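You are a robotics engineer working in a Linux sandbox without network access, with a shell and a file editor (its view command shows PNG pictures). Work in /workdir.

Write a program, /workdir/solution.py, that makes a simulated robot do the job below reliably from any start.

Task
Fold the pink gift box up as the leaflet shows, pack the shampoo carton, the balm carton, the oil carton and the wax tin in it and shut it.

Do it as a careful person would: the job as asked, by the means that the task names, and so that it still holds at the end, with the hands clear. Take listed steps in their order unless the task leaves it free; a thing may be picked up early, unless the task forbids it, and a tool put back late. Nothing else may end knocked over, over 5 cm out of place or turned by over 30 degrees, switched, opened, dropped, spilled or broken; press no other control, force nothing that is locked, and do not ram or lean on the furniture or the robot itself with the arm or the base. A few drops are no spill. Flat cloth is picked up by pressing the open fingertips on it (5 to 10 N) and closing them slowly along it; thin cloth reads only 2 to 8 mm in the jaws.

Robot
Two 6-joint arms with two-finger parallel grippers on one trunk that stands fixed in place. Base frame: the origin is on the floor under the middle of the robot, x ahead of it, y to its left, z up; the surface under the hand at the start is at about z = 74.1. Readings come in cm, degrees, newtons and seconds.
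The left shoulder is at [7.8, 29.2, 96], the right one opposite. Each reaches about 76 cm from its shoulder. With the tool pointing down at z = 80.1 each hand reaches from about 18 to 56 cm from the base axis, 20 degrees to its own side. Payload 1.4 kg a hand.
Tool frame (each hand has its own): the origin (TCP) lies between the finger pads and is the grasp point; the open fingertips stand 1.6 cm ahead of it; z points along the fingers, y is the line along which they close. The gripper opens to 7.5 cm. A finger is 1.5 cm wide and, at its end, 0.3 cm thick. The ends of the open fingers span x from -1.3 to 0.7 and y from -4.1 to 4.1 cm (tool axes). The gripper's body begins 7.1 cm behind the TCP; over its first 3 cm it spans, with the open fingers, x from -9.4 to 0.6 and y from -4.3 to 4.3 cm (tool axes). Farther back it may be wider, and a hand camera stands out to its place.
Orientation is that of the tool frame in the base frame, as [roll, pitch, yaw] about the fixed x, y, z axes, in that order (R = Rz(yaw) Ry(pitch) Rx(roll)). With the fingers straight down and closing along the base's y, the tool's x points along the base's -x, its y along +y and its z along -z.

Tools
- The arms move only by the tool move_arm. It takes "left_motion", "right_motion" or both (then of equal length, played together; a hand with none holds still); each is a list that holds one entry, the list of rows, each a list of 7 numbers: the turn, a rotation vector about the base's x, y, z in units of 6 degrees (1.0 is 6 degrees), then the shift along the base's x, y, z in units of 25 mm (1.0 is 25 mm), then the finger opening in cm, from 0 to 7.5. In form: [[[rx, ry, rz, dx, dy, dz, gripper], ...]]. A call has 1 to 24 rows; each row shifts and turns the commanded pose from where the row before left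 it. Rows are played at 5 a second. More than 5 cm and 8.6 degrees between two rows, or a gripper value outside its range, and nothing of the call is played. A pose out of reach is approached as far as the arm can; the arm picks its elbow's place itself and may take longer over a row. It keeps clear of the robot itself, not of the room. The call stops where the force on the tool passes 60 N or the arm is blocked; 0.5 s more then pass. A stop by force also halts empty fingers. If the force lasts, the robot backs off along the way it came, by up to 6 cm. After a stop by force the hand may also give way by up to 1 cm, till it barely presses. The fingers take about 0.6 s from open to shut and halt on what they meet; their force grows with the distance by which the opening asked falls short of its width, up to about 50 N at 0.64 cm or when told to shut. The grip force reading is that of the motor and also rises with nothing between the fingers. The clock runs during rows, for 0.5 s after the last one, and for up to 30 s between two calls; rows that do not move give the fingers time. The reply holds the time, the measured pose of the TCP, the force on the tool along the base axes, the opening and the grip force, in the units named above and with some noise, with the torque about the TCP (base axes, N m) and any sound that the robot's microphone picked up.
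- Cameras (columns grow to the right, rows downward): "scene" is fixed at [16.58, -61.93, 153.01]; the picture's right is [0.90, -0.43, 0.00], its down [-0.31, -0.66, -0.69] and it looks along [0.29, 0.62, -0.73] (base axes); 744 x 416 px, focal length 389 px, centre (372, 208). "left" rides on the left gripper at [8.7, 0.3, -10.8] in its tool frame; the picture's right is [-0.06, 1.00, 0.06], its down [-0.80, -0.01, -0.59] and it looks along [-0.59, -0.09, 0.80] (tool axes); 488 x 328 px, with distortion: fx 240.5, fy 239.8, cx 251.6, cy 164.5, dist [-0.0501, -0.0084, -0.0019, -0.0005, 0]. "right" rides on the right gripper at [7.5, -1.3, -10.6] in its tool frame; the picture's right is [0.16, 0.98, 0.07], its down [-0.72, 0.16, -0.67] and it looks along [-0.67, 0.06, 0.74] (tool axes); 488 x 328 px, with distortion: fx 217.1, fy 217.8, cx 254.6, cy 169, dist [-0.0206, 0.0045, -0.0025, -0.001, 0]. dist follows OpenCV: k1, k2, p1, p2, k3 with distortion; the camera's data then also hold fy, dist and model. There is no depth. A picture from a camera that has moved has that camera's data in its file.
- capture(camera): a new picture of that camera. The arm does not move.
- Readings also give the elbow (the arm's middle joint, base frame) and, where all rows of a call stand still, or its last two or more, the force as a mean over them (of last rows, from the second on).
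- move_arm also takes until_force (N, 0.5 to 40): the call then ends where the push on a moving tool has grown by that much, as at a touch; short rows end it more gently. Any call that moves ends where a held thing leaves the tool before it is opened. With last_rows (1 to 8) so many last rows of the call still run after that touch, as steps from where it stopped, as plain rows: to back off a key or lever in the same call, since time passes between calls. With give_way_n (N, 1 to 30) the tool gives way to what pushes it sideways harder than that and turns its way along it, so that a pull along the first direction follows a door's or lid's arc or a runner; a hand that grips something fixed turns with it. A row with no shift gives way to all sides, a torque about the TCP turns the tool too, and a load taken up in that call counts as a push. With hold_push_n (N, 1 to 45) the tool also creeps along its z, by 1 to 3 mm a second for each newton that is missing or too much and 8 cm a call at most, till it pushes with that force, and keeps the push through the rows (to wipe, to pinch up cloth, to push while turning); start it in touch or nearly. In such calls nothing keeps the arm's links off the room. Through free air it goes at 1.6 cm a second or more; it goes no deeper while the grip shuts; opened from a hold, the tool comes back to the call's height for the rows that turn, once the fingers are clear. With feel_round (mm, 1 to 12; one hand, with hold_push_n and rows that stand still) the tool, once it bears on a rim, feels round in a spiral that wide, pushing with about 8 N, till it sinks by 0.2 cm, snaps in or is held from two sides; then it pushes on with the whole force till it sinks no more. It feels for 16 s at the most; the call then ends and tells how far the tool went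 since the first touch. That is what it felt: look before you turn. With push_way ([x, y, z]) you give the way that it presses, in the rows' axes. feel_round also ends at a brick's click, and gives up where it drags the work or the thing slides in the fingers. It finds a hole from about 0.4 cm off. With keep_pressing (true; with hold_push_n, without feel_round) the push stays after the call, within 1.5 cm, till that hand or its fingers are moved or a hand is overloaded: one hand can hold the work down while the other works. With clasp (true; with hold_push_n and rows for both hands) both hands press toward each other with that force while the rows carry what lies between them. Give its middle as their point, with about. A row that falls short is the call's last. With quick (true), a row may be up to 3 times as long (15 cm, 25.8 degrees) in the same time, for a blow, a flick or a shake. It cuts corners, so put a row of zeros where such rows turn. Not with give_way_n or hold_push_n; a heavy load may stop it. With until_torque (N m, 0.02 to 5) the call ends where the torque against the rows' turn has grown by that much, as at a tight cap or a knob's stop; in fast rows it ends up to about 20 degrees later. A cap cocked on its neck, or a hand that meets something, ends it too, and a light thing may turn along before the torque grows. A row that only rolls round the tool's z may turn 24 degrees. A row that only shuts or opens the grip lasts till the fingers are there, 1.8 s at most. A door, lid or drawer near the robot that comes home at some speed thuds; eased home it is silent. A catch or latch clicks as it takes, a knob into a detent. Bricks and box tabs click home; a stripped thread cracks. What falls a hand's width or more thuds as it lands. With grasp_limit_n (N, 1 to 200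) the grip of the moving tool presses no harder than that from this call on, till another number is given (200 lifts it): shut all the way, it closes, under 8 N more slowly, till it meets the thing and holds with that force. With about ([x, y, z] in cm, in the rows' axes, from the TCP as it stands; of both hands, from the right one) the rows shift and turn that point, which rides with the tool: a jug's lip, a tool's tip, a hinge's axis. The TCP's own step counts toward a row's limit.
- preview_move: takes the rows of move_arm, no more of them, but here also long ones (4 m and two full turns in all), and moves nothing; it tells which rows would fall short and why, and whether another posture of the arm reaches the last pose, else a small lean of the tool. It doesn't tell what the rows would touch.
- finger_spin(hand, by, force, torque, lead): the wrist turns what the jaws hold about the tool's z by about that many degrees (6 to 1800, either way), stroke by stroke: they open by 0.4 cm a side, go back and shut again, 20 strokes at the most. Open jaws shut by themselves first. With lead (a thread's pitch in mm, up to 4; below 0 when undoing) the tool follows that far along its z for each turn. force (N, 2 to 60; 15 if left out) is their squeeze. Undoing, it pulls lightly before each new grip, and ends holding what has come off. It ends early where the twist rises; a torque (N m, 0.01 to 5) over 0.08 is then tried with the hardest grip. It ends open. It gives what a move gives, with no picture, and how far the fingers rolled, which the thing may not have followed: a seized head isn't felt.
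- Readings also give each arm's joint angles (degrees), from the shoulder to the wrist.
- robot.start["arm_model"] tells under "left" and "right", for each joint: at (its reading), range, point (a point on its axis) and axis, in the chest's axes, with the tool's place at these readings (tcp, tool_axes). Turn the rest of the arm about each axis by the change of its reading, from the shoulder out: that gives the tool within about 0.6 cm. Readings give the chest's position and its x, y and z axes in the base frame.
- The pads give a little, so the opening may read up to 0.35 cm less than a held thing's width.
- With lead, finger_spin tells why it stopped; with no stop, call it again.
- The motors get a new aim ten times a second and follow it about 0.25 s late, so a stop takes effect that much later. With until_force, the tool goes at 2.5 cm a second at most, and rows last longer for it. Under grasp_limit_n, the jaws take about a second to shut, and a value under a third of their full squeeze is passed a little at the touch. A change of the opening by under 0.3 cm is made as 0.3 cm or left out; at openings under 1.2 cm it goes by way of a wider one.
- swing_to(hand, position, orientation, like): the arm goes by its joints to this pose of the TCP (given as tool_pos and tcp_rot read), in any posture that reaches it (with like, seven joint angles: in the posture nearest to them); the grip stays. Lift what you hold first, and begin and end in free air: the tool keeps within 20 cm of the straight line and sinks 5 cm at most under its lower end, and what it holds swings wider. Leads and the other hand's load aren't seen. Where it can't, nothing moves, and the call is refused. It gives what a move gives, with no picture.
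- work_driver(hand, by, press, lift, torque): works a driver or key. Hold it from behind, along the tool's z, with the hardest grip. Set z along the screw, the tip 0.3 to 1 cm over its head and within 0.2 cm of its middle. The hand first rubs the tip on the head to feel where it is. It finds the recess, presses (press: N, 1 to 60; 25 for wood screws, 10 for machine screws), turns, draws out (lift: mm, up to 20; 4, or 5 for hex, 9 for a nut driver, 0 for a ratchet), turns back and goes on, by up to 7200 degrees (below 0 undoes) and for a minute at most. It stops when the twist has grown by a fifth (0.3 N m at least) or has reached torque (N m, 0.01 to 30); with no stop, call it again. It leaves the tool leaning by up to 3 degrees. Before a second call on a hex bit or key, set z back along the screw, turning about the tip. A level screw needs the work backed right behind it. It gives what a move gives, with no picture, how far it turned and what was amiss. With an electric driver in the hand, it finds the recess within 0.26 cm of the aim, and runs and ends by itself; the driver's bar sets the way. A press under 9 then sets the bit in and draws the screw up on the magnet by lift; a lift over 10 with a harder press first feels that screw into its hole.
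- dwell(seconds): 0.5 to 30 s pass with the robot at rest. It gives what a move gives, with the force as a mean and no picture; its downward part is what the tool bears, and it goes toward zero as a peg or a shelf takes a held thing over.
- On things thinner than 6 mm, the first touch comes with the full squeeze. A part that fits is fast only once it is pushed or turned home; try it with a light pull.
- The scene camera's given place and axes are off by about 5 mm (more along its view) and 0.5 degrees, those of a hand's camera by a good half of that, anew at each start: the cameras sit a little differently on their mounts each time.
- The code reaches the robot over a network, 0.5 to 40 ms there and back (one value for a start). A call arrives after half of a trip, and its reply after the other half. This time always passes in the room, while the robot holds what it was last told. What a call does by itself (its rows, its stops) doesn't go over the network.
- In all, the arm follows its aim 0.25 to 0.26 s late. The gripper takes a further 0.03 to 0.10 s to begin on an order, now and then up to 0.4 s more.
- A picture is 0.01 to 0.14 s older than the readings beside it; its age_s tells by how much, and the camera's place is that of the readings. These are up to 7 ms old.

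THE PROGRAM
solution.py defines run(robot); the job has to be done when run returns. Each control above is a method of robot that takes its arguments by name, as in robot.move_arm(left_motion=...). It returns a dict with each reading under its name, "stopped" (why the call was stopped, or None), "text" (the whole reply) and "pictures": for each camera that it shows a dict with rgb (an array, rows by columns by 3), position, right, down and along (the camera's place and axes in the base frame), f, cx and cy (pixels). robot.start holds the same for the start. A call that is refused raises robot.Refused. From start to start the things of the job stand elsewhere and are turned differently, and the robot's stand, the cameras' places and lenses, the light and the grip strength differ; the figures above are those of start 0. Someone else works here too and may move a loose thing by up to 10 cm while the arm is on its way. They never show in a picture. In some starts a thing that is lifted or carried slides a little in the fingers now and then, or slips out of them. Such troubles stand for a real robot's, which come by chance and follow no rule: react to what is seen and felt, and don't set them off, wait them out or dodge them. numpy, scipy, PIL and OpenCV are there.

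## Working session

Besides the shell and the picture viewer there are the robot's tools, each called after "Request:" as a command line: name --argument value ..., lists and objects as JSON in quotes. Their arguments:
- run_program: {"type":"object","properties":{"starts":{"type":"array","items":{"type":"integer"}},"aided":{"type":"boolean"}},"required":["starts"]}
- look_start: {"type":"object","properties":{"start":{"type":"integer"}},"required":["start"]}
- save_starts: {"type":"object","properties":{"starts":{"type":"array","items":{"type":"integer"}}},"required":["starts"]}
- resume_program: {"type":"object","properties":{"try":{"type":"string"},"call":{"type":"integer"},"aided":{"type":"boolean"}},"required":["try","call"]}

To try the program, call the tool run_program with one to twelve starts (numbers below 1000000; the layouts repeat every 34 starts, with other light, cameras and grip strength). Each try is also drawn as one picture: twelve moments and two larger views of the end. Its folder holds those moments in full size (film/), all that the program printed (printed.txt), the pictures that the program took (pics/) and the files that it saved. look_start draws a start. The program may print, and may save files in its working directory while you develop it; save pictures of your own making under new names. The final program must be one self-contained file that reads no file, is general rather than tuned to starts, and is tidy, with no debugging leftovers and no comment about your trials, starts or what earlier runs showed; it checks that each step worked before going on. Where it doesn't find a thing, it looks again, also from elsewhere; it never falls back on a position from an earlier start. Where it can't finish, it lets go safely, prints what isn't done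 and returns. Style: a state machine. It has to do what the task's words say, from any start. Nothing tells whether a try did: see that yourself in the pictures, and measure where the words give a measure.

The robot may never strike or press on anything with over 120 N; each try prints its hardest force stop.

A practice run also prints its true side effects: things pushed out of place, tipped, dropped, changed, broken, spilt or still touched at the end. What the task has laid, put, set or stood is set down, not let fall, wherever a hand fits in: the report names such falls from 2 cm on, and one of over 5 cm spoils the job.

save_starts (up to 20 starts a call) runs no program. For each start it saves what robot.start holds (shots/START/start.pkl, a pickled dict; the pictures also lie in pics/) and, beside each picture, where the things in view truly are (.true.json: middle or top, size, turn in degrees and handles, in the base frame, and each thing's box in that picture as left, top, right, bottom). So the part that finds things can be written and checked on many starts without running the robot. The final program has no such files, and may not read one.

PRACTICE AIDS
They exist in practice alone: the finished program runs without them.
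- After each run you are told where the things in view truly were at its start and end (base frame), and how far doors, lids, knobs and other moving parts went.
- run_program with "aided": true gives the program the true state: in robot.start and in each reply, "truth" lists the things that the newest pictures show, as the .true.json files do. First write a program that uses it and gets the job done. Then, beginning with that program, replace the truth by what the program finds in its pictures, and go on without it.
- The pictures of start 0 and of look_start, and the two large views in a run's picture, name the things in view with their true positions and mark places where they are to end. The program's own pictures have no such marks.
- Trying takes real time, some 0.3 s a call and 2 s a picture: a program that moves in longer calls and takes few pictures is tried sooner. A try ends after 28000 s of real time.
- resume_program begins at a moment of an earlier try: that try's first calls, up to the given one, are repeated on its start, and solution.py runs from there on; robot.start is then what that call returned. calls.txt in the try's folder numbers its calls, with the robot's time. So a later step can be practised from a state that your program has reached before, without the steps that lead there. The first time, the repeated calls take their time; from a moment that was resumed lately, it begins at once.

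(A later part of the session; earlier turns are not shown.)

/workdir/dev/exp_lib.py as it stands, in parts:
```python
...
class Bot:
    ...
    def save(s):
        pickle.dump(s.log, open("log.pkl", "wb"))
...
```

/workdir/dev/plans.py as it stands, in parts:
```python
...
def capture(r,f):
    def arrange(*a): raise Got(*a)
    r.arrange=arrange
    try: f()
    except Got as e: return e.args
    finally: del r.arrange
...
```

```bash
cd /workdir && grep -n "def " src/g_fold.py | head -80; sed -n '/def lower/,/def as_aimed/p' src/g_fold.py
```

```text
8:def fingertip(lean, across):
16:    def frame(self):
19:    def point(self, finger, grip):
22:    def step(self, x, z, tilt, grip, finger=OUTER, force=(0, 0)):
28:    def where(self, arm, finger=OUTER):
31:    def as_aimed(self, arm):
35:    def polar(self, panel, y):
40:    def astride(self, z, grip):
44:    def pinch(self, x, tilt, width, press, squeeze=0.0):
48:    def on_corner(self):
52:    def pin(self, x, tilt, width, press):
56:    def pry(self, arm, turn, inward, press):
61:    def bend(self, x, radius, angle, press):
67:    def scoop(self, length, angle, push=0.0, overlap=1.8):
74:    def heave(self, length, angle, push=0.0):
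81:    def nudge(self, x):
85:    def lower(self, angle, push=0.0, brace=0.0):
92:    def lowered(self, arm):
96:    def tuck(self, lid, flap, push=0.0, down=0.0):
102:    def stop(self, x, z, down=0.0):
106:    def flush(self, rise, down=0.0):
110:    def clamp(self, wall, tilt, grip, radius=WALL - 0.25, down=0.0):
114:    def sweep(self, wall, over, push=0.0, outside=0.0):
119:    def prop(self, wall):
123:    def roll(self, over, down):
129:    def sleeve(self, z, grip, down=0.0, tilt=0):
135:def behind(radius, angle):
143:    def step(self, finger, inward, along, z, grip, tilt=0, force=(0, 0)):
151:    def fin_leads(self):
154:    def poke(self, angle, push=0.0):
160:    def swing(self, angle, push=0.0, gap=1.0):
171:    def step(self, force=(0, 0, 0)):
177:def flap_length(name):
187:    def crack_forces(self):
191:    def count_slip(self, slipped):
197:    def stances(self, crease, alongs, leans=(-12, -3, 4, 12, 19, 26)):
201:    def holds(self, places, blocks=(), z=BOARD, grip=6.0, leans=(-20, -8, 3, 20, 35), force=22, margin=0.5):
211:    def rim_holds(self, xs, force):
216:    def press(self, hold, force):
226:    def release(self, hold):
232:    def take_hold(self, hold, hand, step, force):
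238:    def look_again(self, cameras=CAMERAS, doubts=None):
247:    def track(self, place):
255:    def pushed(self, track):
263:    def toll(self, place):
271:    def put_aside(self, good, track):
279:    def move_box(self, place):
290:    def clear_for(self, plan, enough):
303:    def berths(self, least):
314:    def better_berth(self, plan, best, least, fair):
326:    def arrange(self, plan, least=7.0, fair=-3.0):
342:    def slide(self, place):
363:    def halfway(self, place):
369:    def handles(self):
373:    def drag(self, place):
404:    def spread(self, wall, along):
418:    def shove_back(self, name, length):
428:    def straddle(self, stance, x, press):
442:    def crack(self, stance, length, rise):
461:    def let_go(self, stance, x, tilt):
466:    def gauge(self, stance, step=None):
474:    def ratchet(self, stance, length, top, press=24):
482:        def on_edge(angle, tilt):
502:    def flap_options(self, name, alongs, length=None, whole=True):
511:    def on_lid(self, stance, back):
518:    def bear_down(self, stance):
525:    def ear_stance(self, name):
529:        def plan():
539:    def poke_ear(self, stance):
547:    def turn_ear(self, stance, top):
557:    def front_stance(self):
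558:        def plan():
567:    def scoop_front(self, stance):
574:    def curl_front(self, stance):
589:    def roll_front(self, stance):
599:    def front_roll(self):
602:    def seat_front(self, stance):
622:    def press_tabs(self, x, most):
636:    def tabs_clicked(self):
639:    def lid_options(self, length, last, alongs=(0, -2, 2)):
    def lower(self, angle, push=0.0, brace=0.0):
        """The inner finger on the lid, at this angle to the upright back wall; the outer one closes in behind the wall."""
        place = behind(5.6, 90 + angle) + (0, WALL)
        across = (np.interp(angle, (40, 64), (2.5, MID)), 3.8) - place
        return self.step(*place, max(heading(across), -40), min(norm(across), WIDE), INNER,
                         (-brace - push * cos(angle), -push * sin(angle)))

    def lowered(self, arm):
        """The angle to which the hand has brought the lid."""
        return heading(self.where(arm, INNER) - (0, WALL)) - heading(behind(5.6, 90))

    def tuck(self, lid, flap, push=0.0, down=0.0):
        """From the front, the shut fingertips on the face of the lid's flap, when lid and flap are at these angles."""
        T = self.world.poses(changes={"back": 88, "lid": lid + 2, "flap": flap})["flap"]
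        x, _, z = apply(inv(self.frame()) @ T, PANELS["flap"].crease + (0, 2.8, -0.3))
        return self.step(x, z, -40, 0.2, INNER, (-push, -push * cos(lid) - down))

    def stop(self, x, z, down=0.0):
        """The shut fingertips before the front wall, slanted out of the lid's way."""
        return self.step(x, z, -32, 0.2, INNER, (0, -down))

    def flush(self, rise, down=0.0):
        """The outer fingertip over the rim, and the inner one over the shut lid."""
        return self.step(-0.4, TOP + rise, 0, 1.8, OUTER, (0, -down))

    def clamp(self, wall, tilt, grip, radius=WALL - 0.25, down=0.0):
        """The jaws over the inner wall and the rim, with their tips on the front wall when that is at this angle."""
        return self.step(*(radius * ray(wall) + (0, MID)), tilt, grip, 0, (0, -down))

    def sweep(self, wall, over, push=0.0, outside=0.0):
        """The inner fingertip low on the inner wall, at this angle to the front wall at that; the outer one trails."""
        x, z = WALL * ray(wall) + 0.66 * ray(wall + 62) + behind(1.0, wall + over)
        return self.step(x + outside, max(z, 4.3), -42, 4.6, INNER, (-push, 0))

    def prop(self, wall):
        """The outer fingertip behind the front wall at this angle, and the inner one on the inner wall."""
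        return self.step(*behind(3.1, wall), -42, 4.0)

    def roll(self, over, down):
        """The outer fingertip on the upright front wall, and the inner one on the inner wall at this angle to it."""
        outer = np.array([MID, np.interp(over, (90, 150), (2.7, 2.0))])
        across = outer - (-0.5, WALL + 0.3) - behind(3.3, 88 + over)
        return self.step(*outer, min(heading(across), 0), norm(across), OUTER, (-4, -down))

    def sleeve(self, z, grip, down=0.0, tilt=0):
        """The jaws over the upright front wall, down to this height. A tilt draws the inner wall downward."""
        slant = (WALL - z) * sin(0.7 * tilt)
        return self.step(MID + slant, z, tilt, max(grip, 1 + slant), OUTER, (0, -down))._replace(grip=grip)


def behind(radius, angle):
    """The place on the outer face of a flap at this angle, so far from its crease."""
    return np.array([radius * cos(angle) + MID * sin(angle), MID + radius * sin(angle) - MID * cos(angle)])


class Astride(namedtuple("Astride", "world hand ear turn skew lean")):
    """A hand astride a side wall at an ear. Places are given from the ear's crease: inward, and along the wall."""

    def step(self, finger, inward, along, z, grip, tilt=0, force=(0, 0)):
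        """That finger's leading corner at this place; a tilt lowers the outer finger."""
        box, signs = self.world.box(), -np.sign(PANELS[self.ear].crease) * (1, 1, 0)
        R = rot(EY, -signs[0] * tilt) @ rot(EZ, self.turn + self.skew) @ DOWN @ rot(EY, -self.lean)
        point = fingertip(0.5 - self.fin_leads(), -finger * np.sign(R[0, 1]) * signs[0] * grip / 2)
        place = signs * (inward - HALF_X, along - 7.82, 0) + z * EZ
        return Step(box @ tool_at(R, place, point), grip, box[:3, :3] @ (signs * (*force, 0)), point)

    def fin_leads(self):
        return int(self.turn * PANELS[self.ear].crease[1] < 0)

    def poke(self, angle, push=0.0):
        """The outer fingertip low behind the ear, where it does not tip the side wall."""
        inward, along = 4.4 * sin(angle), -4.4 * cos(angle)
        return self.step(OUTER, inward, along, 1.3, np.clip(2.8 - inward, 3.5, WIDE), 18,
                         (push * cos(angle), push * sin(angle)))

    def swing(self, angle, push=0.0, gap=1.0):
        """The inner finger behind the ear's top edge, and the other one clear of the wall or, with no gap, against it."""
        outside = 0.1 + gap * (1.5 + WALL * cos(min(self.world.angle("side" + self.ear[-1]), 90)))
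        lead = 2.5 * np.tan(RAD * (42 - self.lean if self.fin_leads() else self.lean))
        inward, along = 3.5 * sin(angle) - MID * cos(angle), -3.5 * cos(angle) - MID * sin(angle)
        return self.step(INNER, inward, along - lead, 2.2, inward + outside, 0, (push * cos(angle), push * sin(angle)))


class Hold(namedtuple("Hold", "world hand place turn lean grip")):
    """Fingertips that press the box to the table."""

    def step(self, force=(0, 0, 0)):
        box, point = self.world.box(), fingertip(self.lean, 0)
        R = box[:3, :3] @ rot(EZ, self.turn) @ DOWN @ rot(EY, -self.lean)
        return Step(tool_at(R, apply(box, self.place), point), self.grip, force, point)


def flap_length(name):
    outline = PANELS[name].outline
    return apply(inv(crease_frame(name)), np.column_stack([outline, np.zeros(len(outline))]))[:, 0].max()


class Folder(Packer):
    """The ways of bending the card."""

    slips = 0   # how often a flat flap's edge has slipped off the finger of late

    def crack_forces(self):
        """How hard to press on the card and to draw it, to lift a flat flap's edge."""
        return ((33, 4), (38, 7), (43, 10), (48, 12))[min(self.slips, 3)]

    def count_slip(self, slipped):
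        """After some slips the step is planned anew, for a posture that can press hard enough."""
        self.slips = self.slips + 1 if slipped else int(np.clip(self.slips - 1, 0, 3))
        if slipped and self.slips % 3 == 0:
            raise Setback("the card's edge slips off the finger")

    def stances(self, crease, alongs, leans=(-12, -3, 4, 12, 19, 26)):
        for hand, along, turn, lean in itertools.product(HANDS, alongs, (90, -90), leans):
            yield 0.02 * abs(lean - 4) + 0.06 * abs(along - alongs[0]), Stance(self.world, hand, crease, along, turn, lean)

    def holds(self, places, blocks=(), z=BOARD, grip=6.0, leans=(-20, -8, 3, 20, 35), force=22, margin=0.5):
        """Ranked ways of pressing on the box at these places, of which the first is liked best."""
        options, creases = [], np.array([PANELS[name].crease[1] for name in ("inner", "rim", "front", "back", "lid")])
        for hand, place, turn, lean in itertools.product(HANDS, places, range(0, 360, 30), leans):
            widest = 2 * (abs(creases - place[1]).min() - 0.9) / max(abs(cos(turn)), 0.1)   # a fingertip would catch in a crease
            hold = Hold(self.world, hand, (*place, z), turn, lean, float(np.clip(widest, 0.3, grip)))
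            options.append((0.05 * norm(np.subtract(place, places[0])) + 0.012 * abs(lean), hand,
                            [hold.step(-force * EZ), hold.step().raised(7.5 - z)], hold))
        return self.rank(options, [(T, low - margin, high + margin) for T, low, high in self.standing()] + list(blocks))

    def rim_holds(self, xs, force):
        """Ranked ways of pressing on the rolled front wall, with the fingertips lying across it."""
        holds = self.holds([(x, -7.75) for x in xs], z=TOP, grip=0.3, leans=(0,), force=force, margin=0)
        return [option for option in holds if abs(sin(option[4].turn)) > 0.4]

    def press(self, hold, force):
        arm = self.arms[hold.hand]
        arm.settle(hold.step().raised(1))
        if arm.miss(hold.step())[2] > 1.8:
            raise Setback("something is in the way of the holding hand")
        arm.go(hold.step(), hold.step(-force * EZ))
        self.world.loosen_box(0.3, 1)
        if arm.miss(hold.step())[2] > 0.9:
            raise Setback("the holding hand does not reach the card")

    def release(self, hold):
        arm = self.arms[hold.hand]
        arm.relax()
        self.lift(hold.hand)
        self.world.loosen_box(0.8, 2)

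    def take_hold(self, hold, hand, step, force):
        """One hand holds the box down, and the other waits over its first step."""
        self.travel(**{hold.hand: self.over(hold.step()), hand: self.over(step)})
        self.look_again()
        self.press(hold, force)

    def look_again(self, cameras=CAMERAS, doubts=None):
        """A look that also makes sure that the box still is where the step was planned for."""
        before = self.world.x[:2].copy()
        self.look(cameras, doubts)
        if self.world.match < 0.6 and not doubts:
            self.inspect(cameras)
        if norm(self.world.x[:2] - before) > 2.5 or self.world.match < 0.35:
            raise Setback("the box has been moved")

    def track(self, place):
        """The panels' poses as the box goes straight to this place (x, y, yaw), with the lid laid flat."""
        track = []
        for between in np.linspace(self.world.x[World.PLACE], place, 6):
            with self.world.box_at(between):
                track.append(self.world.poses(changes={name: 0 for name in NAMES if "back" in lineage(name)}))
        return track

    def pushed(self, track):
        """Each good that lies in the box's track, with the place to which the box would push it."""
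        for good in list(self.world.goods.values()):
            gaps = [min(block_distance(good.dots() - 2 * EZ, *block).min() for block in panel_blocks(poses)) for poses in track]
            met = np.less(gaps, min(gaps[0] - 0.2, 1.0))
            if met.any():
                yield good, apply(track[-1]["floor"] @ inv(track[met.argmax() - 1]["floor"]), good.place())

    def toll(self, place):
        """What speaks against bringing the box to this place: goods in the way, or the leaflet."""
        track = self.track(place)
        gaps = [min(self.off_leaflet(corners_of(block)).min() for block in panel_blocks(poses)) for poses in track]
        if min(gaps) < min(gaps[0] - 0.2, 1.0):
            return np.inf
        return sum(2 + 0.5 * norm(end - good.place()) for good, end in self.pushed(track))

    def put_aside(self, good, track):
        """Moves a good out of the box's track, if a hand can take it; tells whether it did."""
        ease, grasp = self.best(self.grasps(good, 1.6))
        if ease > -6:
            self.pick(good, grasp)
            self.set_down(self.arms[grasp.hand], [block for poses in track[1::2] for block in panel_blocks(poses)])
        return ease > -6

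    def move_box(self, place):
        """Brings the box to this place, after putting aside the goods that it would cover, or push far or toward the edge."""
        track = self.track(place)
        met = list(self.pushed(track))
        for good, end in met:
            if self.world.angle("back") > 5 or self.inland(end) < 7 or norm(end - good.place()) > 7:
                self.put_aside(good, track)
        (self.drag if self.handles() else self.slide)(place)
        if met:
            self.seek_goods([good.name for good, _ in met])

    def clear_for(self, plan, enough):
        """Puts aside a good that hinders the plan, if that would be good enough with none about; tells whether it did."""
        world = self.world
        with world.without(KINDS):
< truncated lines 290-430 >
...     arm.go(stance.pinch(x, -5, WIDE, 0), stance.pinch(x, -5, WIDE, 5), speed=0.3)
        for tilt in range(-5, 4):
            arm.go(stance.pin(x, tilt, WIDE, press), speed=0.5)
            lowest = min(lowest, stance.where(arm)[1])
            if stance.where(arm)[1] > lowest + 0.15:
                break
        return tilt - (stance.where(arm)[1] - lowest) / WIDE / RAD

    def crack(self, stance, length, rise):
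        """Lifts a flat flap's edge by friction, so far that its crease gives."""
        arm, stance = self.arms[stance.hand], stance.on_corner()
        press, draw = self.crack_forces()
        x = length - 7.1 + 0.3 * (self.slips % 5 == 4)
        level = self.straddle(stance, x, press) - 0.3
        arm.go(stance.pin(x, level, WIDE, press))
        arm.go(stance.pin(x, level, 7, press)._replace(grip=6.1), rest=3, grasp_limit_n=0.45 * press)
        low = stance.where(arm)[1]
        for turns in range(18):
            inward = np.clip(draw + 8 * (stance.where(arm, INNER)[0] - x + 0.2), 2, draw)
            arm.nip()
            arm.go(*[stance.pry(arm, turn, inward, press) for turn in (0.3, 1.5, 2.7)])
            press -= turns > 6
            if stance.where(arm)[1] > low + rise or turns > 1 and arm.squeeze < 1.5 or arm.width < length + 0.3:
                break
        arm.go(stance.pry(arm, 0, 0, 25)._replace(grip=min(arm.width + 1, WIDE)))
        self.let_go(stance, stance.where(arm, INNER)[0], heading(stance.where(arm) - stance.where(arm, INNER)))

    def let_go(self, stance, x, tilt):
        self.arms[stance.hand].glide(stance.pinch(x, tilt, WIDE, 0), stance.step(x + 0.3, 2.5, 26, WIDE, INNER),
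                                     speed=1.5, grasp_limit_n=200)
        self.world.loosen_box(0.5, 2)

    def gauge(self, stance, step=None):
        """Looks from here and from over the inner side of the crease, or the step, since one view can't tell a flap's angle."""
        arm, first = self.arms[stance.hand], self.picture(stance.hand)
        arm.glide(step or stance.step(max(stance.where(arm, INNER)[0], -3), 3, 0, WIDE, INNER))
        self.inspect([stance.hand, "scene"], [first])
        if self.world.match < 0.35:
            raise Setback("the box does not look as it should")

    def ratchet(self, stance, length, top, press=24):
        """Takes a flap whose edge is off the table as far over as one pinch can, up to the top angle."""
        arm, start, upright = self.arms[stance.hand], self.world.angle(stance.crease), min(top, 100)
        edge = behind(length, start)
        x = max(max(edge[0], 0.3) + 0.5 - WIDE, -length - 0.8)
        level = np.interp(edge[1], (1, 2, 4), (-4, -1, 5))
        radius = min(length - 1.2, 0.15 - 0.5 * x)

        def on_edge(angle, tilt):
            return (behind(length, angle) - (x, BOARD)) @ (cos(tilt), sin(tilt))

        arm.settle(stance.step(x, 1.1, level, WIDE, INNER))
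        arm.go(stance.pinch(x, level, WIDE, 0), stance.pinch(x, level, WIDE, press))
        if start < 70:
            arm.go(stance.pinch(x, level, 6.9, press, 0.8), rest=2, grasp_limit_n=0.45 * press)
            for tilt in (14, 28):
                width = arm.width - 0.6
                arm.go(stance.pinch(x, tilt, width, press, min(1.2, width - on_edge(upright + 10, 28))), speed=0.5)
            while on_edge(upright + 5, 28) < arm.width < width - 0.5:
                width = arm.width - 0.5
                arm.go(stance.pinch(x, 28, width, press, 0.8), speed=0.5, rest=1)
        if start >= 70 or arm.width < on_edge(100, 28):
            path = [stance.bend(x, radius, angle, press) for angle in np.linspace(100, top if radius > 1.9 else 120, 6)]
            arm.go(*path, speed=0.5, rest=1, grasp_limit_n=0.7 * press)
            arm.go(*path[::-1], speed=0.5)
        arm.go(stance.pinch(x, 20, WIDE, press), speed=0.5, grasp_limit_n=200)
        self.let_go(stance, x, 20)

    def flap_options(self, name, alongs, length=None, whole=True):
        """Ranked stances for lifting a flap's edge and, if whole, for working it right over."""
        length, back, press = length or flap_length(name), self.world.angle("back"), self.crack_forces()[0]
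        return self.rank([(cost + 2 * (not -5 < s.lean < 22), s.hand, [
            s.step(length - 7, 7, 0, WIDE, INNER), s.pin(length - 7.1, -5, WIDE, press), s.pin(length - 7, 26, 6.5, press - 6)]
            + whole * [s.bend(-length - 0.8, 0.55 + length / 2, angle, 24) for angle in (126, 170)]
            + ([self.on_lid(s, back).raised(3)] if back > 5 else []), s)
            for cost, s in self.stances(name, alongs)], self.standing(but="back" if "lid" in lineage(name) else name))

    def on_lid(self, stance, back):
        """The inner finger over its place on the lid, when the back wall is at this angle and the lid in proportion."""
        world, step = self.world, stance.step(flap_length(stance.crease) - 7, 2.5, -4.4, WIDE, INNER)
        place = apply(inv(world.box()) @ step.T, step.point)
        lid = world.poses(changes={"back": back, "lid": world.angle("lid") * back / max(world.angle("back"), 1)})["lid"]
        return step._replace(T=tool_at(step.T[:3, :3], apply(lid, place), step.point)).raised(back / 12)

    def bear_down(self, stance):
        """Brings the springy lid down near the table with the inner finger."""
        world = self.world
        self.arms[stance.hand].glide(*[self.on_lid(stance, back) for back in np.linspace(world.angle("back"), 0, 4)], speed=1.2)
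        for name in ("back", "lid"):
            world.expect(name, min(world.angle(name), 6), 4)

    def ear_stance(self, name):
        end = np.sign(PANELS[name].crease[1])
        places = [(x, -end * y) for x in (0, -4, 4) for y in (3, 10.5, 15.8)]

        def plan():
            options = []
            for hand, turn, skew, lean in itertools.product(HANDS, (90, -90), (0, -12, 12), (16, 26, 36)):
                s = Astride(self.world, hand, name, turn, skew, lean)
                steps = [s.poke(-45).raised(6), s.poke(-45), s.poke(100, 2), s.swing(30), s.swing(90, 2), s.swing(180)]
                options.append((0.1 * abs(skew) + 0.04 * (36 - lean), hand, steps, s))
            return self.choose(self.rank(options, self.loose(), self.standing()), self.holds(places))

        return self.arrange(plan)

    def poke_ear(self, stance):
        arm, start = self.arms[stance.hand], min(self.world.angle(stance.ear) - 24, -42)
        arm.glide(stance.poke(start).raised(5))
        self.look([stance.hand])
        arm.settle(stance.poke(start))
        arm.go(*[stance.poke(angle, 2) for angle in np.linspace(start + 20, 80, 6)], speed=0.6)
        arm.go(*[stance.poke(angle) for angle in (50, 20)])

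    def turn_ear(self, stance, top):
        """Swings an ear in, and pinches it toward its side wall up to the top angle."""
        arm, start = self.arms[stance.hand], self.world.angle(stance.ear) - 25
        arm.glide(stance.swing(start).raised(4))
        self.look([stance.hand])
        arm.settle(stance.swing(start))
        arm.go(*[stance.swing(angle, 1.5) for angle in np.linspace(start, 110, 5)], stance.swing(130, 1.5, 0.25), speed=0.6)
        arm.go(stance.swing(145, 0, 0), stance.swing(top, 0, 0), speed=0.3, rest=2, grasp_limit_n=25)
        arm.go(stance.swing(135, 0, 0), *[stance.swing(angle) for angle in (110, 90, 70)], speed=0.6, grasp_limit_n=200)

    def front_stance(self):
        def plan():
            works = self.rank([(cost, s.hand, [s.scoop(11, 0).raised(11), s.scoop(11, 0), s.scoop(9.7, 95), s.clamp(20, -35, 0, down=15),
                                               s.clamp(0, 26, 0, down=18), s.sweep(20, 55, 0, 2), s.prop(90), s.sleeve(1, 1, 14),
                                               s.sleeve(10, 3)], s)
                               for cost, s in self.stances("front", (0, -2, 2))], self.loose(), self.standing("front"))
            return self.choose(works, self.holds([(x, y) for x in (0, -3, 3) for y in (3.5, 5)]))

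        return self.arrange(plan, 7, -7.5)

    def scoop_front(self, stance):
        """Gets a finger under the lifted front edge, and raises the three front panels by it."""
        arm, length = self.arms[stance.hand], stance.polar("inner", -17.9)[0]
        arm.settle(stance.scoop(11.2, 0).raised(0.5))
        arm.go(stance.step(10.6, 0, -25, 3, force=(0, -2)))
        arm.follow([stance.scoop(length, angle, 4) for angle in range(6, 99)], 1, 8, 1.3)

    def curl_front(self, stance):
        """Clamps the inner wall and the rim and turns them together, since a stiff rim would keep the tabs from going home."""
        arm, radius = self.arms[stance.hand], WALL
        arm.go(stance.scoop(9.7, 70), stance.clamp(52, -35, 3.5, 7.5), stance.clamp(45, -35, 3, radius), speed=0.8)
        for grip in (2.5, 1.5):
            radius += WALL - 0.25 - norm(stance.where(arm, 0) - (0, MID))
            arm.go(stance.clamp(45, -35, grip, radius), speed=0.4, rest=1)
        arm.go(stance.clamp(45, -35, 0, radius), speed=0.3, rest=3, grasp_limit_n=35)
        if not 0.13 < arm.width < 0.9:
            raise Setback("the front wall did not come up")
        arm.follow([stance.clamp(wall, -35, 0) for wall in range(45, 2, -1)], 4, 18)
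        arm.go(*[stance.clamp(0, tilt, 0, down=18) for tilt in (-20, 0, 26)], speed=0.5, rest=1)
        arm.go(stance.clamp(25, 22, 0), stance.clamp(55, 22, 0), speed=0.6)
        arm.go(stance.clamp(38, 5, 3.5), stance.step(3.2, 10.5, 0, 3.5, 0), grasp_limit_n=200)

    def roll_front(self, stance):
        """Pushes the front wall upright by the inner wall, and rolls that over the ears and down."""
        arm, wall, over = self.arms[stance.hand], min(self.world.angle("front"), 55), min(self.front_roll(), 95)
        arm.glide(self.over(stance.sweep(wall, over, outside=2.2)))
        arm.settle(stance.sweep(wall, over, outside=2.2))
        arm.go(stance.sweep(wall, over), *[stance.sweep(angle, over + 8, 3) for angle in np.linspace(wall + 8, 70, 4)], speed=0.6)
        arm.follow([stance.prop(angle) for angle in range(42, 92)], 3, 8)
        for over, down in ((95, 2), (115, 5), (135, 8), (152, 8)):
            arm.go(stance.roll(over, down), speed=0.3, rest=1, grasp_limit_n=20)

    def front_roll(self):
        return self.world.angle("rim") + self.world.angle("inner")

    def seat_front(self, stance):
        """Pinches the rolled wall shut. The tabs drag on the floor, less with each pinch, and then drop into the slots."""
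        arm = self.arms[stance.hand]
        for squeeze in (30, 45, 50, 50, 50):
            arm.go(stance.sleeve(0.9, 3.0, 2), speed=0.4, rest=1)
            if stance.where(arm)[1] > 3.4:
                break
            arm.go(stance.sleeve(1.1, 0), speed=0.25, rest=4, grasp_limit_n=squeeze)
            if arm.width < 0.98 or self.tabs_clicked():
                break
        shut = 0.5 < arm.width < 1.3 and stance.where(arm)[1] < 3.4
        for tilt in (0, 7, 14, 20):
            if shut and not self.tabs_clicked():
                arm.go(stance.sleeve(1.1, 0.3 * (tilt == 0), 5, tilt), speed=0.3, rest=2, grasp_limit_n=22)
        arm.go(stance.sleeve(1.1, max(arm.width, 2.5), 2), speed=0.2, rest=1)
        arm.relax()
        arm.go(stance.step(0.75, max(stance.where(arm)[1], 1.8), 0, 6.8), speed=0.5, grasp_limit_n=200)
        if not shut:
            raise Setback("the front wall did not roll over")

    def press_tabs(self, x, most):
        """Presses on the rolled wall from above, ever harder, till the tabs click."""
        hold, = self.arrange(lambda: self.best(self.rim_holds([x], 28)))
        arm = self.arms[hold.hand]
        self.alone(hold.hand, hold.step())
        self.look([hold.hand])
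        self.press(hold, 10)
        for force in range(14, most + 1, 4):
            _, across, above = arm.miss(hold.step()) @ self.world.box()[:3, :3]
            if not self.tabs_clicked() and above > -0.7 and abs(across) < 0.55:
                arm.go(hold.step(-force * EZ), speed=0.3, rest=2)
        self.release(hold)
        self.inspect()

    def tabs_clicked(self):
        return sum(arm.clicks for arm in self.arms.values()) >= 2

    def lid_options(self, length, last, alongs=(0, -2, 2)):
        return self.rank([(cost + 0.3 * abs(s.along), s.hand, [
            s.heave(length + 3, 0).raised(7), *[s.heave(length, angle) for angle in (0, 20, 48)], s.heave(8.8, 30), s.heave(8.8, 102),
            *[s.lower(angle, angle / 9) for angle in (30, 66, 90) if angle <= last]], s)
            for cost, s in self.stances("back", alongs, (-12, 4, 20, 35))], self.loose(), self.standing("back"))

    def raise_lid(self, stance, panel, y):
        """Lifts the lid by its far end, slides in under it, and pushes it close to its hinge till the back wall stands."""
        arm, (length, start) = self.arms[stance.hand], stance.polar(panel, y)
        outside = stance.heave(max(length, stance.polar("flap", 32)[0]) + 3.3, min(start, 40) - 3)
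        arm.glide(self.over(outside))
        self.look_again()
        arm.settle(outside.raised(0.5))
        arm.go(outside._replace(force=-2 * EZ), speed=0.3)
        clear = arm.miss(outside)[2] + 0.25   # slanted fingertips would jam on the table
        if clear > 1.5:
            raise Setback("something is in the way behind the lid")
        arm.go(outside.raised(clear), *[stance.heave(length - 0.6, angle).raised(clear)
                                        for angle in np.linspace(min(start, 40) + 1, 48, 10)], speed=0.7)
        arm.go(stance.heave(14, 40), stance.heave(8.8, 30), speed=0.8)
        arm.go(*[stance.heave(8.8, angle, 2.5) for angle in np.linspace(40, 102, 7)], speed=0.5, rest=1)
        self.world.loosen_box(0.6, 2)
        self.look(doubts={"back": (12, 92), "lid": (8, 80)})
        if 45 < self.world.angle("back") < 78:   # the lid's hinge has given way, so push the wall itself
            arm.go(stance.heave(8.8, 66), stance.heave(7.4, 40), stance.heave(5.8, 40), speed=0.6)
            arm.go(*[stance.heave(5.8, angle, 5) for angle in (55, 70, 85, 95)], speed=0.4, rest=1)
            self.world.loosen_box(0.6, 2)
            self.look(doubts={"back": (12, 92), "lid": (8, 80)})

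    def tuck_ear(self, name):
        """Pushes a back ear in again that stands out over the back wall and would jam it."""
        along = apply(inv(crease_frame("back")), (5.6 * np.sign(PANELS[name].crease[0]), 0, 0))[1]
        stance, = self.arrange(lambda: self.best(self.rank([(cost, s.hand, [s.nudge(3).raised(4), s.nudge(3), s.nudge(0)], s)
                                                            for cost, s in self.stances("back", [along])], (), self.standing())))
        arm = self.arms[stance.hand]
        self.alone(stance.hand, stance.nudge(3))
        self.look_again([stance.hand, "scene"])
        arm.settle(stance.nudge(3))
        arm.go(stance.nudge(-0.5), speed=0.4, rest=1)
        arm.go(stance.nudge(1))
        self.lift(stance.hand)
        self.world.loosen_box(0.6, 2)
```

```bash
cd /workdir && awk 'NR>=1180' runs/136_start61/calls.txt | awk '{printf "%s:%s%s ", $1, $2, ($4=="capture"?"C":($4=="move_arm"?"":$4))}' | fold -w 200 | head -40; ls runs/136_start61/pics | grep png | sort -n | awk -F_ '$1>1200 && $1<1460' | tr '\n' ' '
```

```text
1180:1701.9C 1181:1702.0C 1182:1707.8 1183:1709.7 1184:1709.7C 1185:1709.7C 1186:1709.7C 1187:1713.1 1188:1715.2 1189:1715.2C 1190:1715.2C 1191:1715.2C 1192:1722.5 1193:1724.9 1194:1724.9C 1195:1724.9
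C 1196:1724.9C 1197:1726.8 1198:1727.7 1199:1728.6 1200:1729.5 1201:1731.1 1202:1731.1C 1203:1731.1C 1204:1731.1C 1205:1732.2 1206:1733.1 1207:1734.1 1208:1738.4 1209:1741.3 1210:1746.5 1211:1746.5C 1
212:1746.5C 1213:1746.5C 1214:1754.0 1215:1758.4 1216:1761.7 1217:1762.6 1218:1764.1 1219:1764.1C 1220:1764.2C 1221:1764.2C 1222:1766.2 1223:1766.2C 1224:1766.2C 1225:1766.3C 1226:1768.1 1227:1768.1C 
1228:1768.1C 1229:1768.1C 1230:1770.5 1231:1771.4 1232:1772.3 1233:1772.3C 1234:1773.3 1235:1774.2 1236:1775.2 1237:1776.3 1238:1777.0 1239:1777.9 1240:1778.6 1241:1779.5 1242:1780.2 1243:1781.2 1244:
1781.9 1245:1782.6 1246:1783.3 1247:1783.3C 1248:1783.3C 1249:1783.3C 1250:1785.0 1251:1785.7 1252:1786.4 1253:1787.1 1254:1787.1C 1255:1787.1C 1256:1787.2C 1257:1789.9 1258:1790.6 1259:1792.4 1260:17
93.1 1261:1794.2 1262:1795.0 1263:1795.9 1264:1796.6 1265:1797.5 1266:1798.2 1267:1799.1 1268:1799.9 1269:1800.8 1270:1801.5 1271:1802.4 1272:1803.1 1273:1804.8 1274:1807.2 1275:1809.7 1276:1810.4 127
7:1811.1 1278:1811.8 1279:1813.5 1280:1814.4 1281:1815.5 1282:1820.7 1283:1823.0 1284:1823.7swing_to 1285:1823.7C 1286:1823.7C 1287:1823.7C 1288:1832.6 1289:1835.5 1290:1835.5C 1291:1835.5C 1292:1835.
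5C 1293:1838.8 1294:1840.7 1295:1840.7C 1296:1840.7C 1297:1840.7C 1298:1855.3C 1299:1855.3C 1300:1855.4C 1301:1858.8 1302:1860.7 1303:1860.7C 1304:1860.7C 1305:1860.8C 1306:1864.0 1307:1865.9 1308:186
5.9C 1309:1866.0C 1310:1866.0C 1311:1871.8 1312:1873.7 1313:1873.7C 1314:1873.8C 1315:1873.8C 1316:1877.0 1317:1879.0 1318:1879.0C 1319:1879.0C 1320:1879.0C 1321:1884.4 1322:1886.3 1323:1886.3C 1324:1
886.4C 1325:1886.4C 1326:1889.7 1327:1891.6 1328:1891.7C 1329:1891.7C 1330:1891.7C 1331:1898.5 1332:1900.4 1333:1900.4C 1334:1900.5C 1335:1900.5C 1336:1902.3 1337:1903.4 1338:1905.0 1339:1905.0C 1340:
1905.0C 1341:1905.0C 1342:1906.1 1343:1907.0 1344:1907.9 1345:1908.8 1346:1913.1 1347:1916.0 1348:1921.2 1349:1921.2C 1350:1921.2C 1351:1921.2C 1352:1928.7 1353:1933.0 1354:1936.4 1355:1937.3 1356:193
9.0 1357:1939.0C 1358:1939.0C 1359:1939.0C 1360:1941.0 1361:1941.0C 1362:1941.1C 1363:1941.1C 1364:1942.9 1365:1942.9C 1366:1942.9C 1367:1942.9C 1368:1945.1 1369:1946.0 1370:1946.0C 1371:1947.2 1372:1
948.1 1373:1949.0 1374:1950.2 1375:1951.0 1376:1951.9 1377:1952.6 1378:1953.5 1379:1954.2 1380:1955.2 1381:1955.9 1382:1956.6 1383:1957.3 1384:1957.3C 1385:1957.3C 1386:1957.3C 1387:1959.0 1388:1959.7
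 1389:1960.4 1390:1961.1 1391:1961.1C 1392:1961.2C 1393:1961.2C 1394:1963.6 1395:1964.3 1396:1966.3 1397:1967.0 1398:1968.2 1399:1968.9 1400:1969.8 1401:1970.5 1402:1971.4 1403:1972.2 1404:1973.1 1405
:1973.8 1406:1974.7 1407:1975.4 1408:1976.3 1409:1977.0 1410:1978.8 1411:1981.1 1412:1983.4 1413:1984.3 1414:1985.0 1415:1985.9 1416:1987.6 1417:1988.5 1418:1989.5 1419:1995.0 1420:1997.3 1421:1997.3C
 1422:1997.3C 1423:1997.4C 1424:2006.2 1425:2009.0 1426:2009.0C 1427:2009.1C 1428:2009.1C 1429:2012.5 1430:2014.4 1431:2014.4C 1432:2014.4C 1433:2014.5C 1434:2029.0C 1435:2029.0C 1436:2029.1C 1437:203
2.5 1438:2034.4 1439:2034.4C 1440:2034.4C 1441:2034.5C 1442:2037.8 1443:2039.7 1444:2039.7C 1445:2039.7C 1446:2039.7C 1447:2045.0 1448:2047.0 1449:2047.0C 1450:2047.0C 1451:2047.0C 1452:2050.4 1453:20
52.3 1454:2052.3C 1455:2052.3C 1456:2052.4C 1457:2057.5 1458:2058.2swing_to 1459:2060.2 1460:2060.2C 1461:2060.2C 1462:2060.2C 1463:2063.5 1464:2065.4 1465:2065.4C 1466:2065.5C 1467:2065.5C 1468:2071.
8 1469:2074.7 1470:2074.7C 1471:2074.7C 1472:2074.7C 1473:2076.6 1474:2077.5 1475:2078.5 1476:2079.4 1477:2080.9 1478:2080.9C 1479:2080.9C 1480:2081.0C 1481:2082.0 1482:2082.9 1483:2083.9 1484:2088.2 
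1485:2091.1 1486:2096.2 1487:2096.2C 1488:2096.3C 1489:2096.3C 1490:2103.9 1491:2108.2 1492:2111.5 1493:2112.5 1494:2114.2 1495:2114.2C 1496:2114.2C 1497:2114.2C 1498:2116.0 1499:2116.0C 1500:2116.0C 
1501:2116.0C 1502:2117.8 1503:2117.8C 1504:2117.8C 1505:2117.8C 1506:2120.5 1507:2121.4 1508:2122.3 1509:2122.3C 1510:2123.6 1511:2124.5 1512:2125.4 1513:2126.5 1514:2127.2 1515:2128.4 1516:2129.1 151
7:2130.0 1518:2130.7 1519:2131.6 1520:2132.3 1521:2133.1 1522:2133.8 1523:2133.8C 1524:2133.8C 1525:2133.8C 1526:2135.4 1527:2136.2 1528:2136.9 1529:2137.6 1530:2137.6C 1531:2137.6C 1532:2137.6C 1533:
2140.0 1534:2140.7 1535:2142.8 1536:2143.5 1537:2144.6 1538:2145.3 1539:2146.2 1540:2146.9 1541:2147.9 1542:2148.6 1543:2149.5 1544:2150.2 1545:2151.1 1546:2151.8 1547:2152.7 1548:2153.5 1549:2155.2 1
550:2157.5 1551:2159.8 1552:2160.5 1553:2161.2 1554:2162.0 1555:2163.3 1556:2164.2 1557:2165.3 1558:2170.9 1559:2173.4 1560:2173.4C 1561:2173.4C 1562:2173.4C 1563:2182.0 1564:2184.8 1565:2184.8C 1566:
2184.8C 1567:2184.8C 1568:2188.2 1569:2190.1 1570:2190.1C 1571:2190.2C 1572:2190.2C 1573:2204.2C 1574:2204.2C 1575:2204.2C 1576:2207.7 1577:2209.6 1578:2209.6C 1579:2209.7C 1580:2209.7C 1581:2212.7 15
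82:2214.6 1583:2214.6C 1584:2214.7C 1585:2214.7C 1586:2220.4 1587:2222.3 1588:2222.3C 1589:2222.3C 1590:2222.4C 1591:2225.1 1592:2227.0 1593:2227.0C 1594:2227.1C 1595:2227.1C 1596:2232.6 1597:2234.6 1
598:2234.6C 1599:2234.6C 1600:2234.6C 1601:2237.5 1602:2239.4 1603:2239.4C 1604:2239.4C 1605:2239.4C 1606:2247.9 1607:2249.4 1608:2249.4C 1609:2249.4C 1610:2250.7 1611:2251.6 1612:2252.5 1613:2256.2 1
614:2260.9 1615:2261.7 1616:2262.6 1617:2263.9 1618:2263.9C 1619:2263.9C 1620:2263.9C 1621:2268.0 1622:2270.3 1623:2270.3C 1624:2270.3C 1625:2270.3C 1626:2272.2 1627:2273.1 1628:2274.0 1629:2274.9 163
0:2276.4 1631:2276.4C 1632:2276.5C 1633:2276.5C 1634:2277.5 1635:2278.4 1636:2279.4 1637:2280.3 1638:2284.6 1639:2287.5 1640:2292.6 1641:2292.7C 1642:2292.7C 1643:2292.7C 1644:2299.6 1645:2304.0 1646:
2307.3 1647:2308.2 1648:2309.9 1649:2309.9C 1650:2310.0C 1651:2310.0C 1652:2312.0 1653:2312.0C 1654:2312.0C 1655:2312.1C 1656:2314.0 1657:2314.0C 1658:2314.0C 1659:2314.0C 1660:2316.3 1661:2316.3C 166
2:2316.3C 1663:2316.3C 1664:2318.9 1665:2320.4 1666:2321.3 1667:2322.1 1668:2323.4 1669:2324.3 1670:2325.2 1671:2329.3 1672:2331.2 1673:2331.2C 1674:2331.2C 1675:2331.2C 1676:2339.0 1677:2341.9 1678:2
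341.9C 1679:2341.9C 1680:2341.9C 1681:2344.6 1682:2346.1 1683:2346.1C 1684:2346.1C 1685:2346.2C 1686:2358.8C 1687:2358.9C 1688:2358.9C 1201_right.png 1202_scene.png 1205_left.png 1206_right.png 1207_scene.png 1210_left.png 1211_right.png 1212_scene.png 1215_left.png 1216_right.png 1217_scene.png 1220_left.png 1221_right.png 1222_scene.png 1225_left.png 1226_right.png 1227_scene.png 1233_left.png 1234_right.png 1235_scene.png 1242_left.png 1243_right.png 1244_scene.png 1250_left.png 1251_right.png 1252_scene.png 1254_left.png 1255_right.png 1256_scene.png 1258_left.png 1259_right.png 1260_scene.png 1264_right.png 1278_left.png 1279_right.png 1280_scene.png 1285_left.png 1286_right.png 1287_scene.png 1316_left.png 1317_right.png 1318_scene.png 1321_left.png 1322_right.png 1323_scene.png 1326_left.png 1327_right.png 1328_scene.png 1329_left.png 1330_right.png 1331_scene.png 1334_left.png 1335_right.png 1336_scene.png 1339_left.png 1340_right.png 1341_scene.png 1344_left.png 1345_right.png 1346_scene.png 1349_left.png 1350_right.png 1351_scene.png 1354_left.png 1355_right.png 1356_scene.png 1359_left.png 1360_right.png 1361_scene.png 1364_left.png 1365_right.png 1366_scene.png 1370_left.png 1371_right.png 1372_scene.png 1380_left.png 1381_right.png 1382_scene.png 1388_left.png 1389_right.png 1390_scene.png 1392_left.png 1393_right.png 1394_scene.png 1396_left.png 1397_right.png 1398_scene.png 1401_right.png 1415_left.png 1416_right.png 1417_scene.png 1422_left.png 1423_right.png 1424_scene.png 1452_left.png 1453_right.png 1454_scene.png 1457_left.png 1458_right.png 1459_scene.png 
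```

```bash
cd /workdir && cat > solution.py <<'EOF'
def run(robot):
    print(robot.start["text"][:1500])
    for c in ("scene","left","right"):
        r = robot.capture(camera=c)
    print(r.get("truth"))
EOF
python3 - <<'EOF'
from PIL import Image
d='/workdir/runs/136_start61/pics/'
ims=[Image.open(d+n) for n in ('1285_left.png','1286_right.png')]
sc=Image.open(d+'1287_scene.png')
W=Image.new('RGB',(1464,492+624))
for i,im in enumerate(ims): W.paste(im.resize((732,492),Image.LANCZOS),(732*i,0))
W.paste(sc.resize((1116,624),Image.LANCZOS),(0,492))
W.save('/workdir/v/a.png')
EOF
```

```text
(no output)
```

View /workdir/v/a.png

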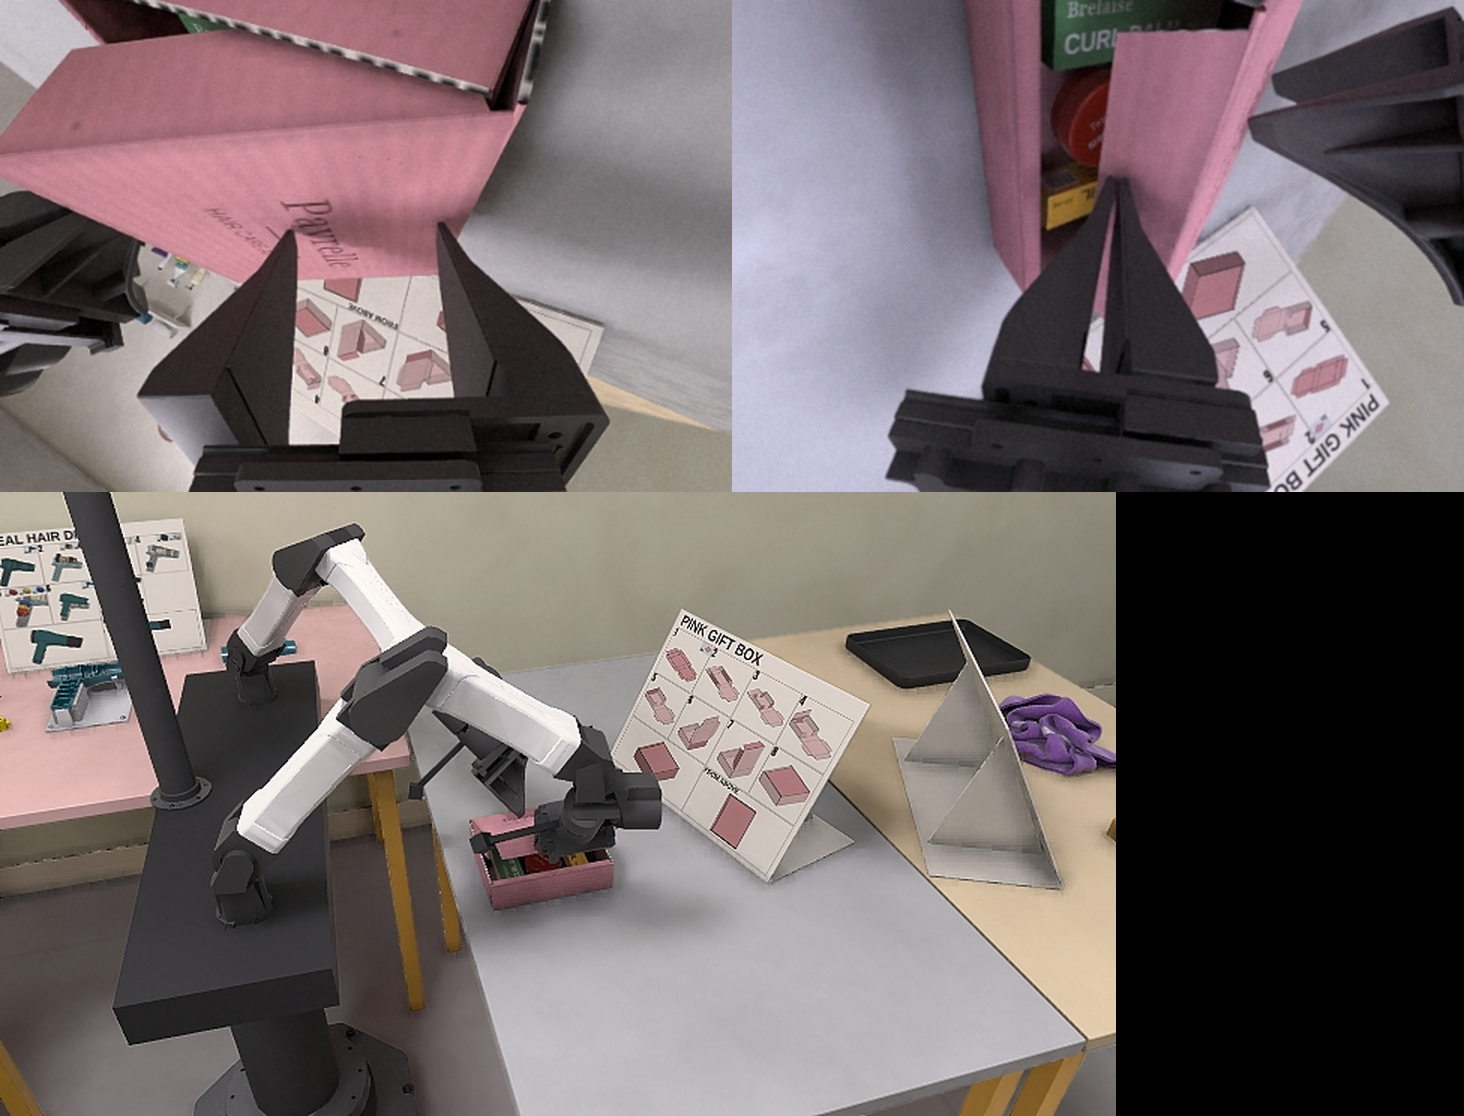

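Request:
resume_program --try "136_start61" --call 1272 --aided true

```text
start 61: the program ran to its end; ended at 1803 s after 3 calls; force stops 0; side effects: care box lid is still touched; care box flap is still touched; picture: runs/138_start61/film.png
truly, at the start (base frame, cm): pink gift box middle [50.4, -15.5, 74.8], turned 12.0 degrees; shampoo carton middle [53.7, 34.9, 75.7], turned 172.0 degrees; pink gift box inside top [50.4, -15.3, 75.0], turned 12.0 degrees; balm carton middle [48.9, -47.2, 75.8], turned 79.0 degrees; oil carton middle [60.2, -39.7, 75.8], turned 141.0 degrees; wax tin middle [50.1, 25.2, 75.8], turned 102.0 degrees; pink gift box left lid wing middle [35.7, 2.6, 74.8], turned to 0.0 degrees (shut 90.0, open 0.0); pink gift box lid flap middle [44.1, 13.9, 74.8], turned to 0.0 degrees (shut 90.0, open 0.0); pink gift box lid middle [46.1, 4.6, 74.8], turned to 0.0 degrees (shut 90.0, open 0.0); pink gift box left side middle [39.1, -17.9, 74.8], turned to 0.0 degrees (shut 90.0, open 0.0); pink gift box left front ear middle [41.4, -28.4, 74.8], turned to -0.0 degrees (shut 90.0, open 0.0); pink gift box left back ear middle [37.0, -7.7, 74.8], turned to 0.0 degrees (shut 90.0, open 0.0); pink gift box back wall middle [48.2, -5.2, 74.8], turned to -0.0 degrees (shut 90.0, open 0.0); pink gift box right lid wing middle [56.3, 7.1, 74.8], turned to 0.0 degrees (shut 90.0, open 0.0); pink gift box front wall middle [52.6, -25.8, 74.8], turned to -0.0 degrees (shut 90.0, open 0.0); pink gift box wall top middle [53.2, -28.4, 74.8], turned to -0.0 degrees (shut 90.0, open 0.0)
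truly, at the end (base frame, cm): pink gift box middle [47.4, -17.4, 74.8], turned 2.0 degrees; pink gift box inside top [47.4, -17.2, 75.0], turned 2.0 degrees; balm carton middle [42.1, -17.8, 76.1], turned 92.0 degrees; oil carton middle [52.8, -18.7, 76.1], turned -89.0 degrees; wax tin middle [47.7, -19.0, 76.1], turned 119.0 degrees; pink gift box lid flap middle [47.6, -23.3, 84.2], turned to 95.3 degrees (shut 90.0, open 0.0); pink gift box lid middle [47.3, -15.7, 82.8], turned to 70.5 degrees (shut 90.0, open 0.0); pink gift box wall top middle [47.7, -25.3, 79.6], turned to 81.0 degrees (shut 90.0, open 0.0); pink gift box inner wall middle [47.7, -24.9, 77.3], turned to 98.0 degrees (shut 90.0, open 0.0); pink gift box back wall middle [47.1, -9.0, 77.2], turned to 84.2 degrees (shut 90.0, open 0.0); pink gift box front wall middle [47.7, -25.6, 77.2], turned to 89.5 degrees (shut 90.0, open 0.0); pink gift box left back ear middle [40.6, -9.8, 77.2], turned to 89.2 degrees (shut 90.0, open 0.0); pink gift box left lid wing middle [38.7, -17.1, 81.3], turned to 91.5 degrees (shut 90.0, open 0.0); pink gift box left side middle [38.2, -17.7, 77.2], turned to 90.0 degrees (shut 90.0, open 0.0); pink gift box right side middle [56.5, -17.1, 77.2], turned to 89.5 degrees (shut 90.0, open 0.0); leaflet middle [82.5, -8.2, 87.9], turned -72.0 degrees
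truly, parts that move: pink gift box left lid wing turns from 90 (shut) to 0 (open) degrees: 0 at the start, 0 to 163.8 on the way, 91.5 at the end; pink gift box lid flap turns from 90 (shut) to 0 (open) degrees: 0 at the start, 0 to 110.9 on the way, 95.3 at the end; pink gift box lid turns from 90 (shut) to 0 (open) degrees: 0 at the start, -0.1 to 74.5 on the way, 70.5 at the end; pink gift box left side turns from 90 (shut) to 0 (open) degrees: 0 at the start, 0 to 149.9 on the way, 90 at the end; pink gift box left front ear turns from 90 (shut) to 0 (open) degrees: -0 at the start, -32.2 to 172 on the way, 89.6 at the end; pink gift box left back ear turns from 90 (shut) to 0 (open) degrees: 0 at the start, -32.5 to 172 on the way, 89.2 at the end; pink gift box back wall turns from 90 (shut) to 0 (open) degrees: -0 at the start, -0.9 to 90.7 on the way, 84.2 at the end; pink gift box right lid wing turns from 90 (shut) to 0 (open) degrees: 0 at the start, 0 to 163.1 on the way, 89.8 at the end
6], 'yaw': 2.0}, {'name': 'balm carton', 'centre': [42.1, -17.8, 76.1], 'size': [10.5, 3.6, 2.3], 'yaw': 92.0, 'tilt': 0, 'foot_top_z': [75.0, 77.3]}, {'name': 'oil carton', 'centre': [52.8, -18.7, 76.1], 'size': [8.2, 2.7, 2.4], 'yaw': -89.0, 'tilt': 0, 'foot_top_z': [75.0, 77.3]}, {'name': 'wax tin', 'centre': [47.7, -19.0, 76.1], 'size': [5.5, 5.5, 2.3], 'yaw': 119.0, 'tilt': 0, 'foot_top_z': [75.0, 77.3]}, {'name': 'pink gift box lid flap', 'centre': [47.6, -23.3, 84.2], 'handles': [[47.6, -23.7, 83.1]], 'moves': 'turns', 'axis': [1.0, 0.04, 0.0], 'pivot': [47.6, -22.6, 86.0], 'now': 95.3, 'shut_open': [90.0, 0.0]}, {'name': 'pink gift box lid', 'centre': [47.3, -15.7, 82.8], 'moves': 'turns', 'axis': [1.0, 0.04, 0.0], 'pivot': [47.1, -8.8, 79.5], 'now': 70.5, 'shut_open':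 [90.0, 0.0]}, {'name': 'pink gift box wall top', 'centre': [47.7, -25.3, 79.6], 'moves': 'turns', 'axis': [-1.0, -0.04, 0.0], 'pivot': [47.7, -25.6, 79.5], 'now': 81.0, 'shut_open': [90.0, 0.0]}, {'name': 'pink gift box inner wall', 'centre': [47.7, -24.9, 77.3], 'handles': [[47.6, -24.8, 75.8]], 'moves': 'turns', 'axis': [-1.0, -0.04, 0.0], 'pivot': [47.7, -24.9, 79.6], 'now': 98.0, 'shut_open': [90.0, 0.0]}, {'name': 'pink gift box back wall', 'centre': [47.1, -9.0, 77.2], 'moves': 'turns', 'axis': [1.0, 0.04, 0.0], 'pivot': [47.1, -9.3, 74.8], 'now': 84.2, 'shut_open': [90.0, 0.0]}, {'name': 'pink gift box front wall', 'centre': [47.7, -25.6, 77.2], 'moves': 'turns', 'axis': [-1.0, -0.04, 0.0], 'pivot': [47.7, -25.6, 74.8], 'now': 89.5, 'shut_open': [90.0, 0.0]}, {'name': 'pink gift box left back ear', 'centre': [40.6, -9.8, 77.2], 'handles': [[42.6, -9.7, 76.2]], 'moves': 'turns', 'axis': [0.0, 0.0, -1.0], 'pivot': [37.9, -9.9, 77.2], 'now': 89.2, 'shut_open': [90.0, 0.0]}, {'name': 'pink gift box left lid wing', 'centre': [38.7, -17.1, 81.3], 'handles': [[38.8, -18.6, 80.5]], 'moves': 'turns', 'axis': [0.03, -0.9, 0.43], 'pivot': [38.6, -16.0, 82.8], 'now': 91.5, 'shut_open': [90.0, 0.0]}, {'name': 'pink gift box left side', 'centre': [38.2, -17.7, 77.2], 'moves': 'turns', 'axis': [-0.04, 1.0, 0.0], 'pivot': [38.2, -17.7, 74.8], 'now': 90.0, 'shut_open': [90.0, 0.0]}, {'name': 'pink gift box right side', 'centre': [56.5, -17.1, 77.2], 'moves': 'turns', 'axis': [0.04, -1.0, 0.0], 'pivot': [56.5, -17.1, 74.8], 'now': 89.5, 'shut_open': [90.0, 0.0]}, {'name': 'leaflet', 'centre': [82.5, -8.2, 87.9], 'size': [42.0, 19.3, 26.5], 'yaw': -72.0, 'tilt': 0, 'foot_top_z': [74.7, 101.2]}]
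```

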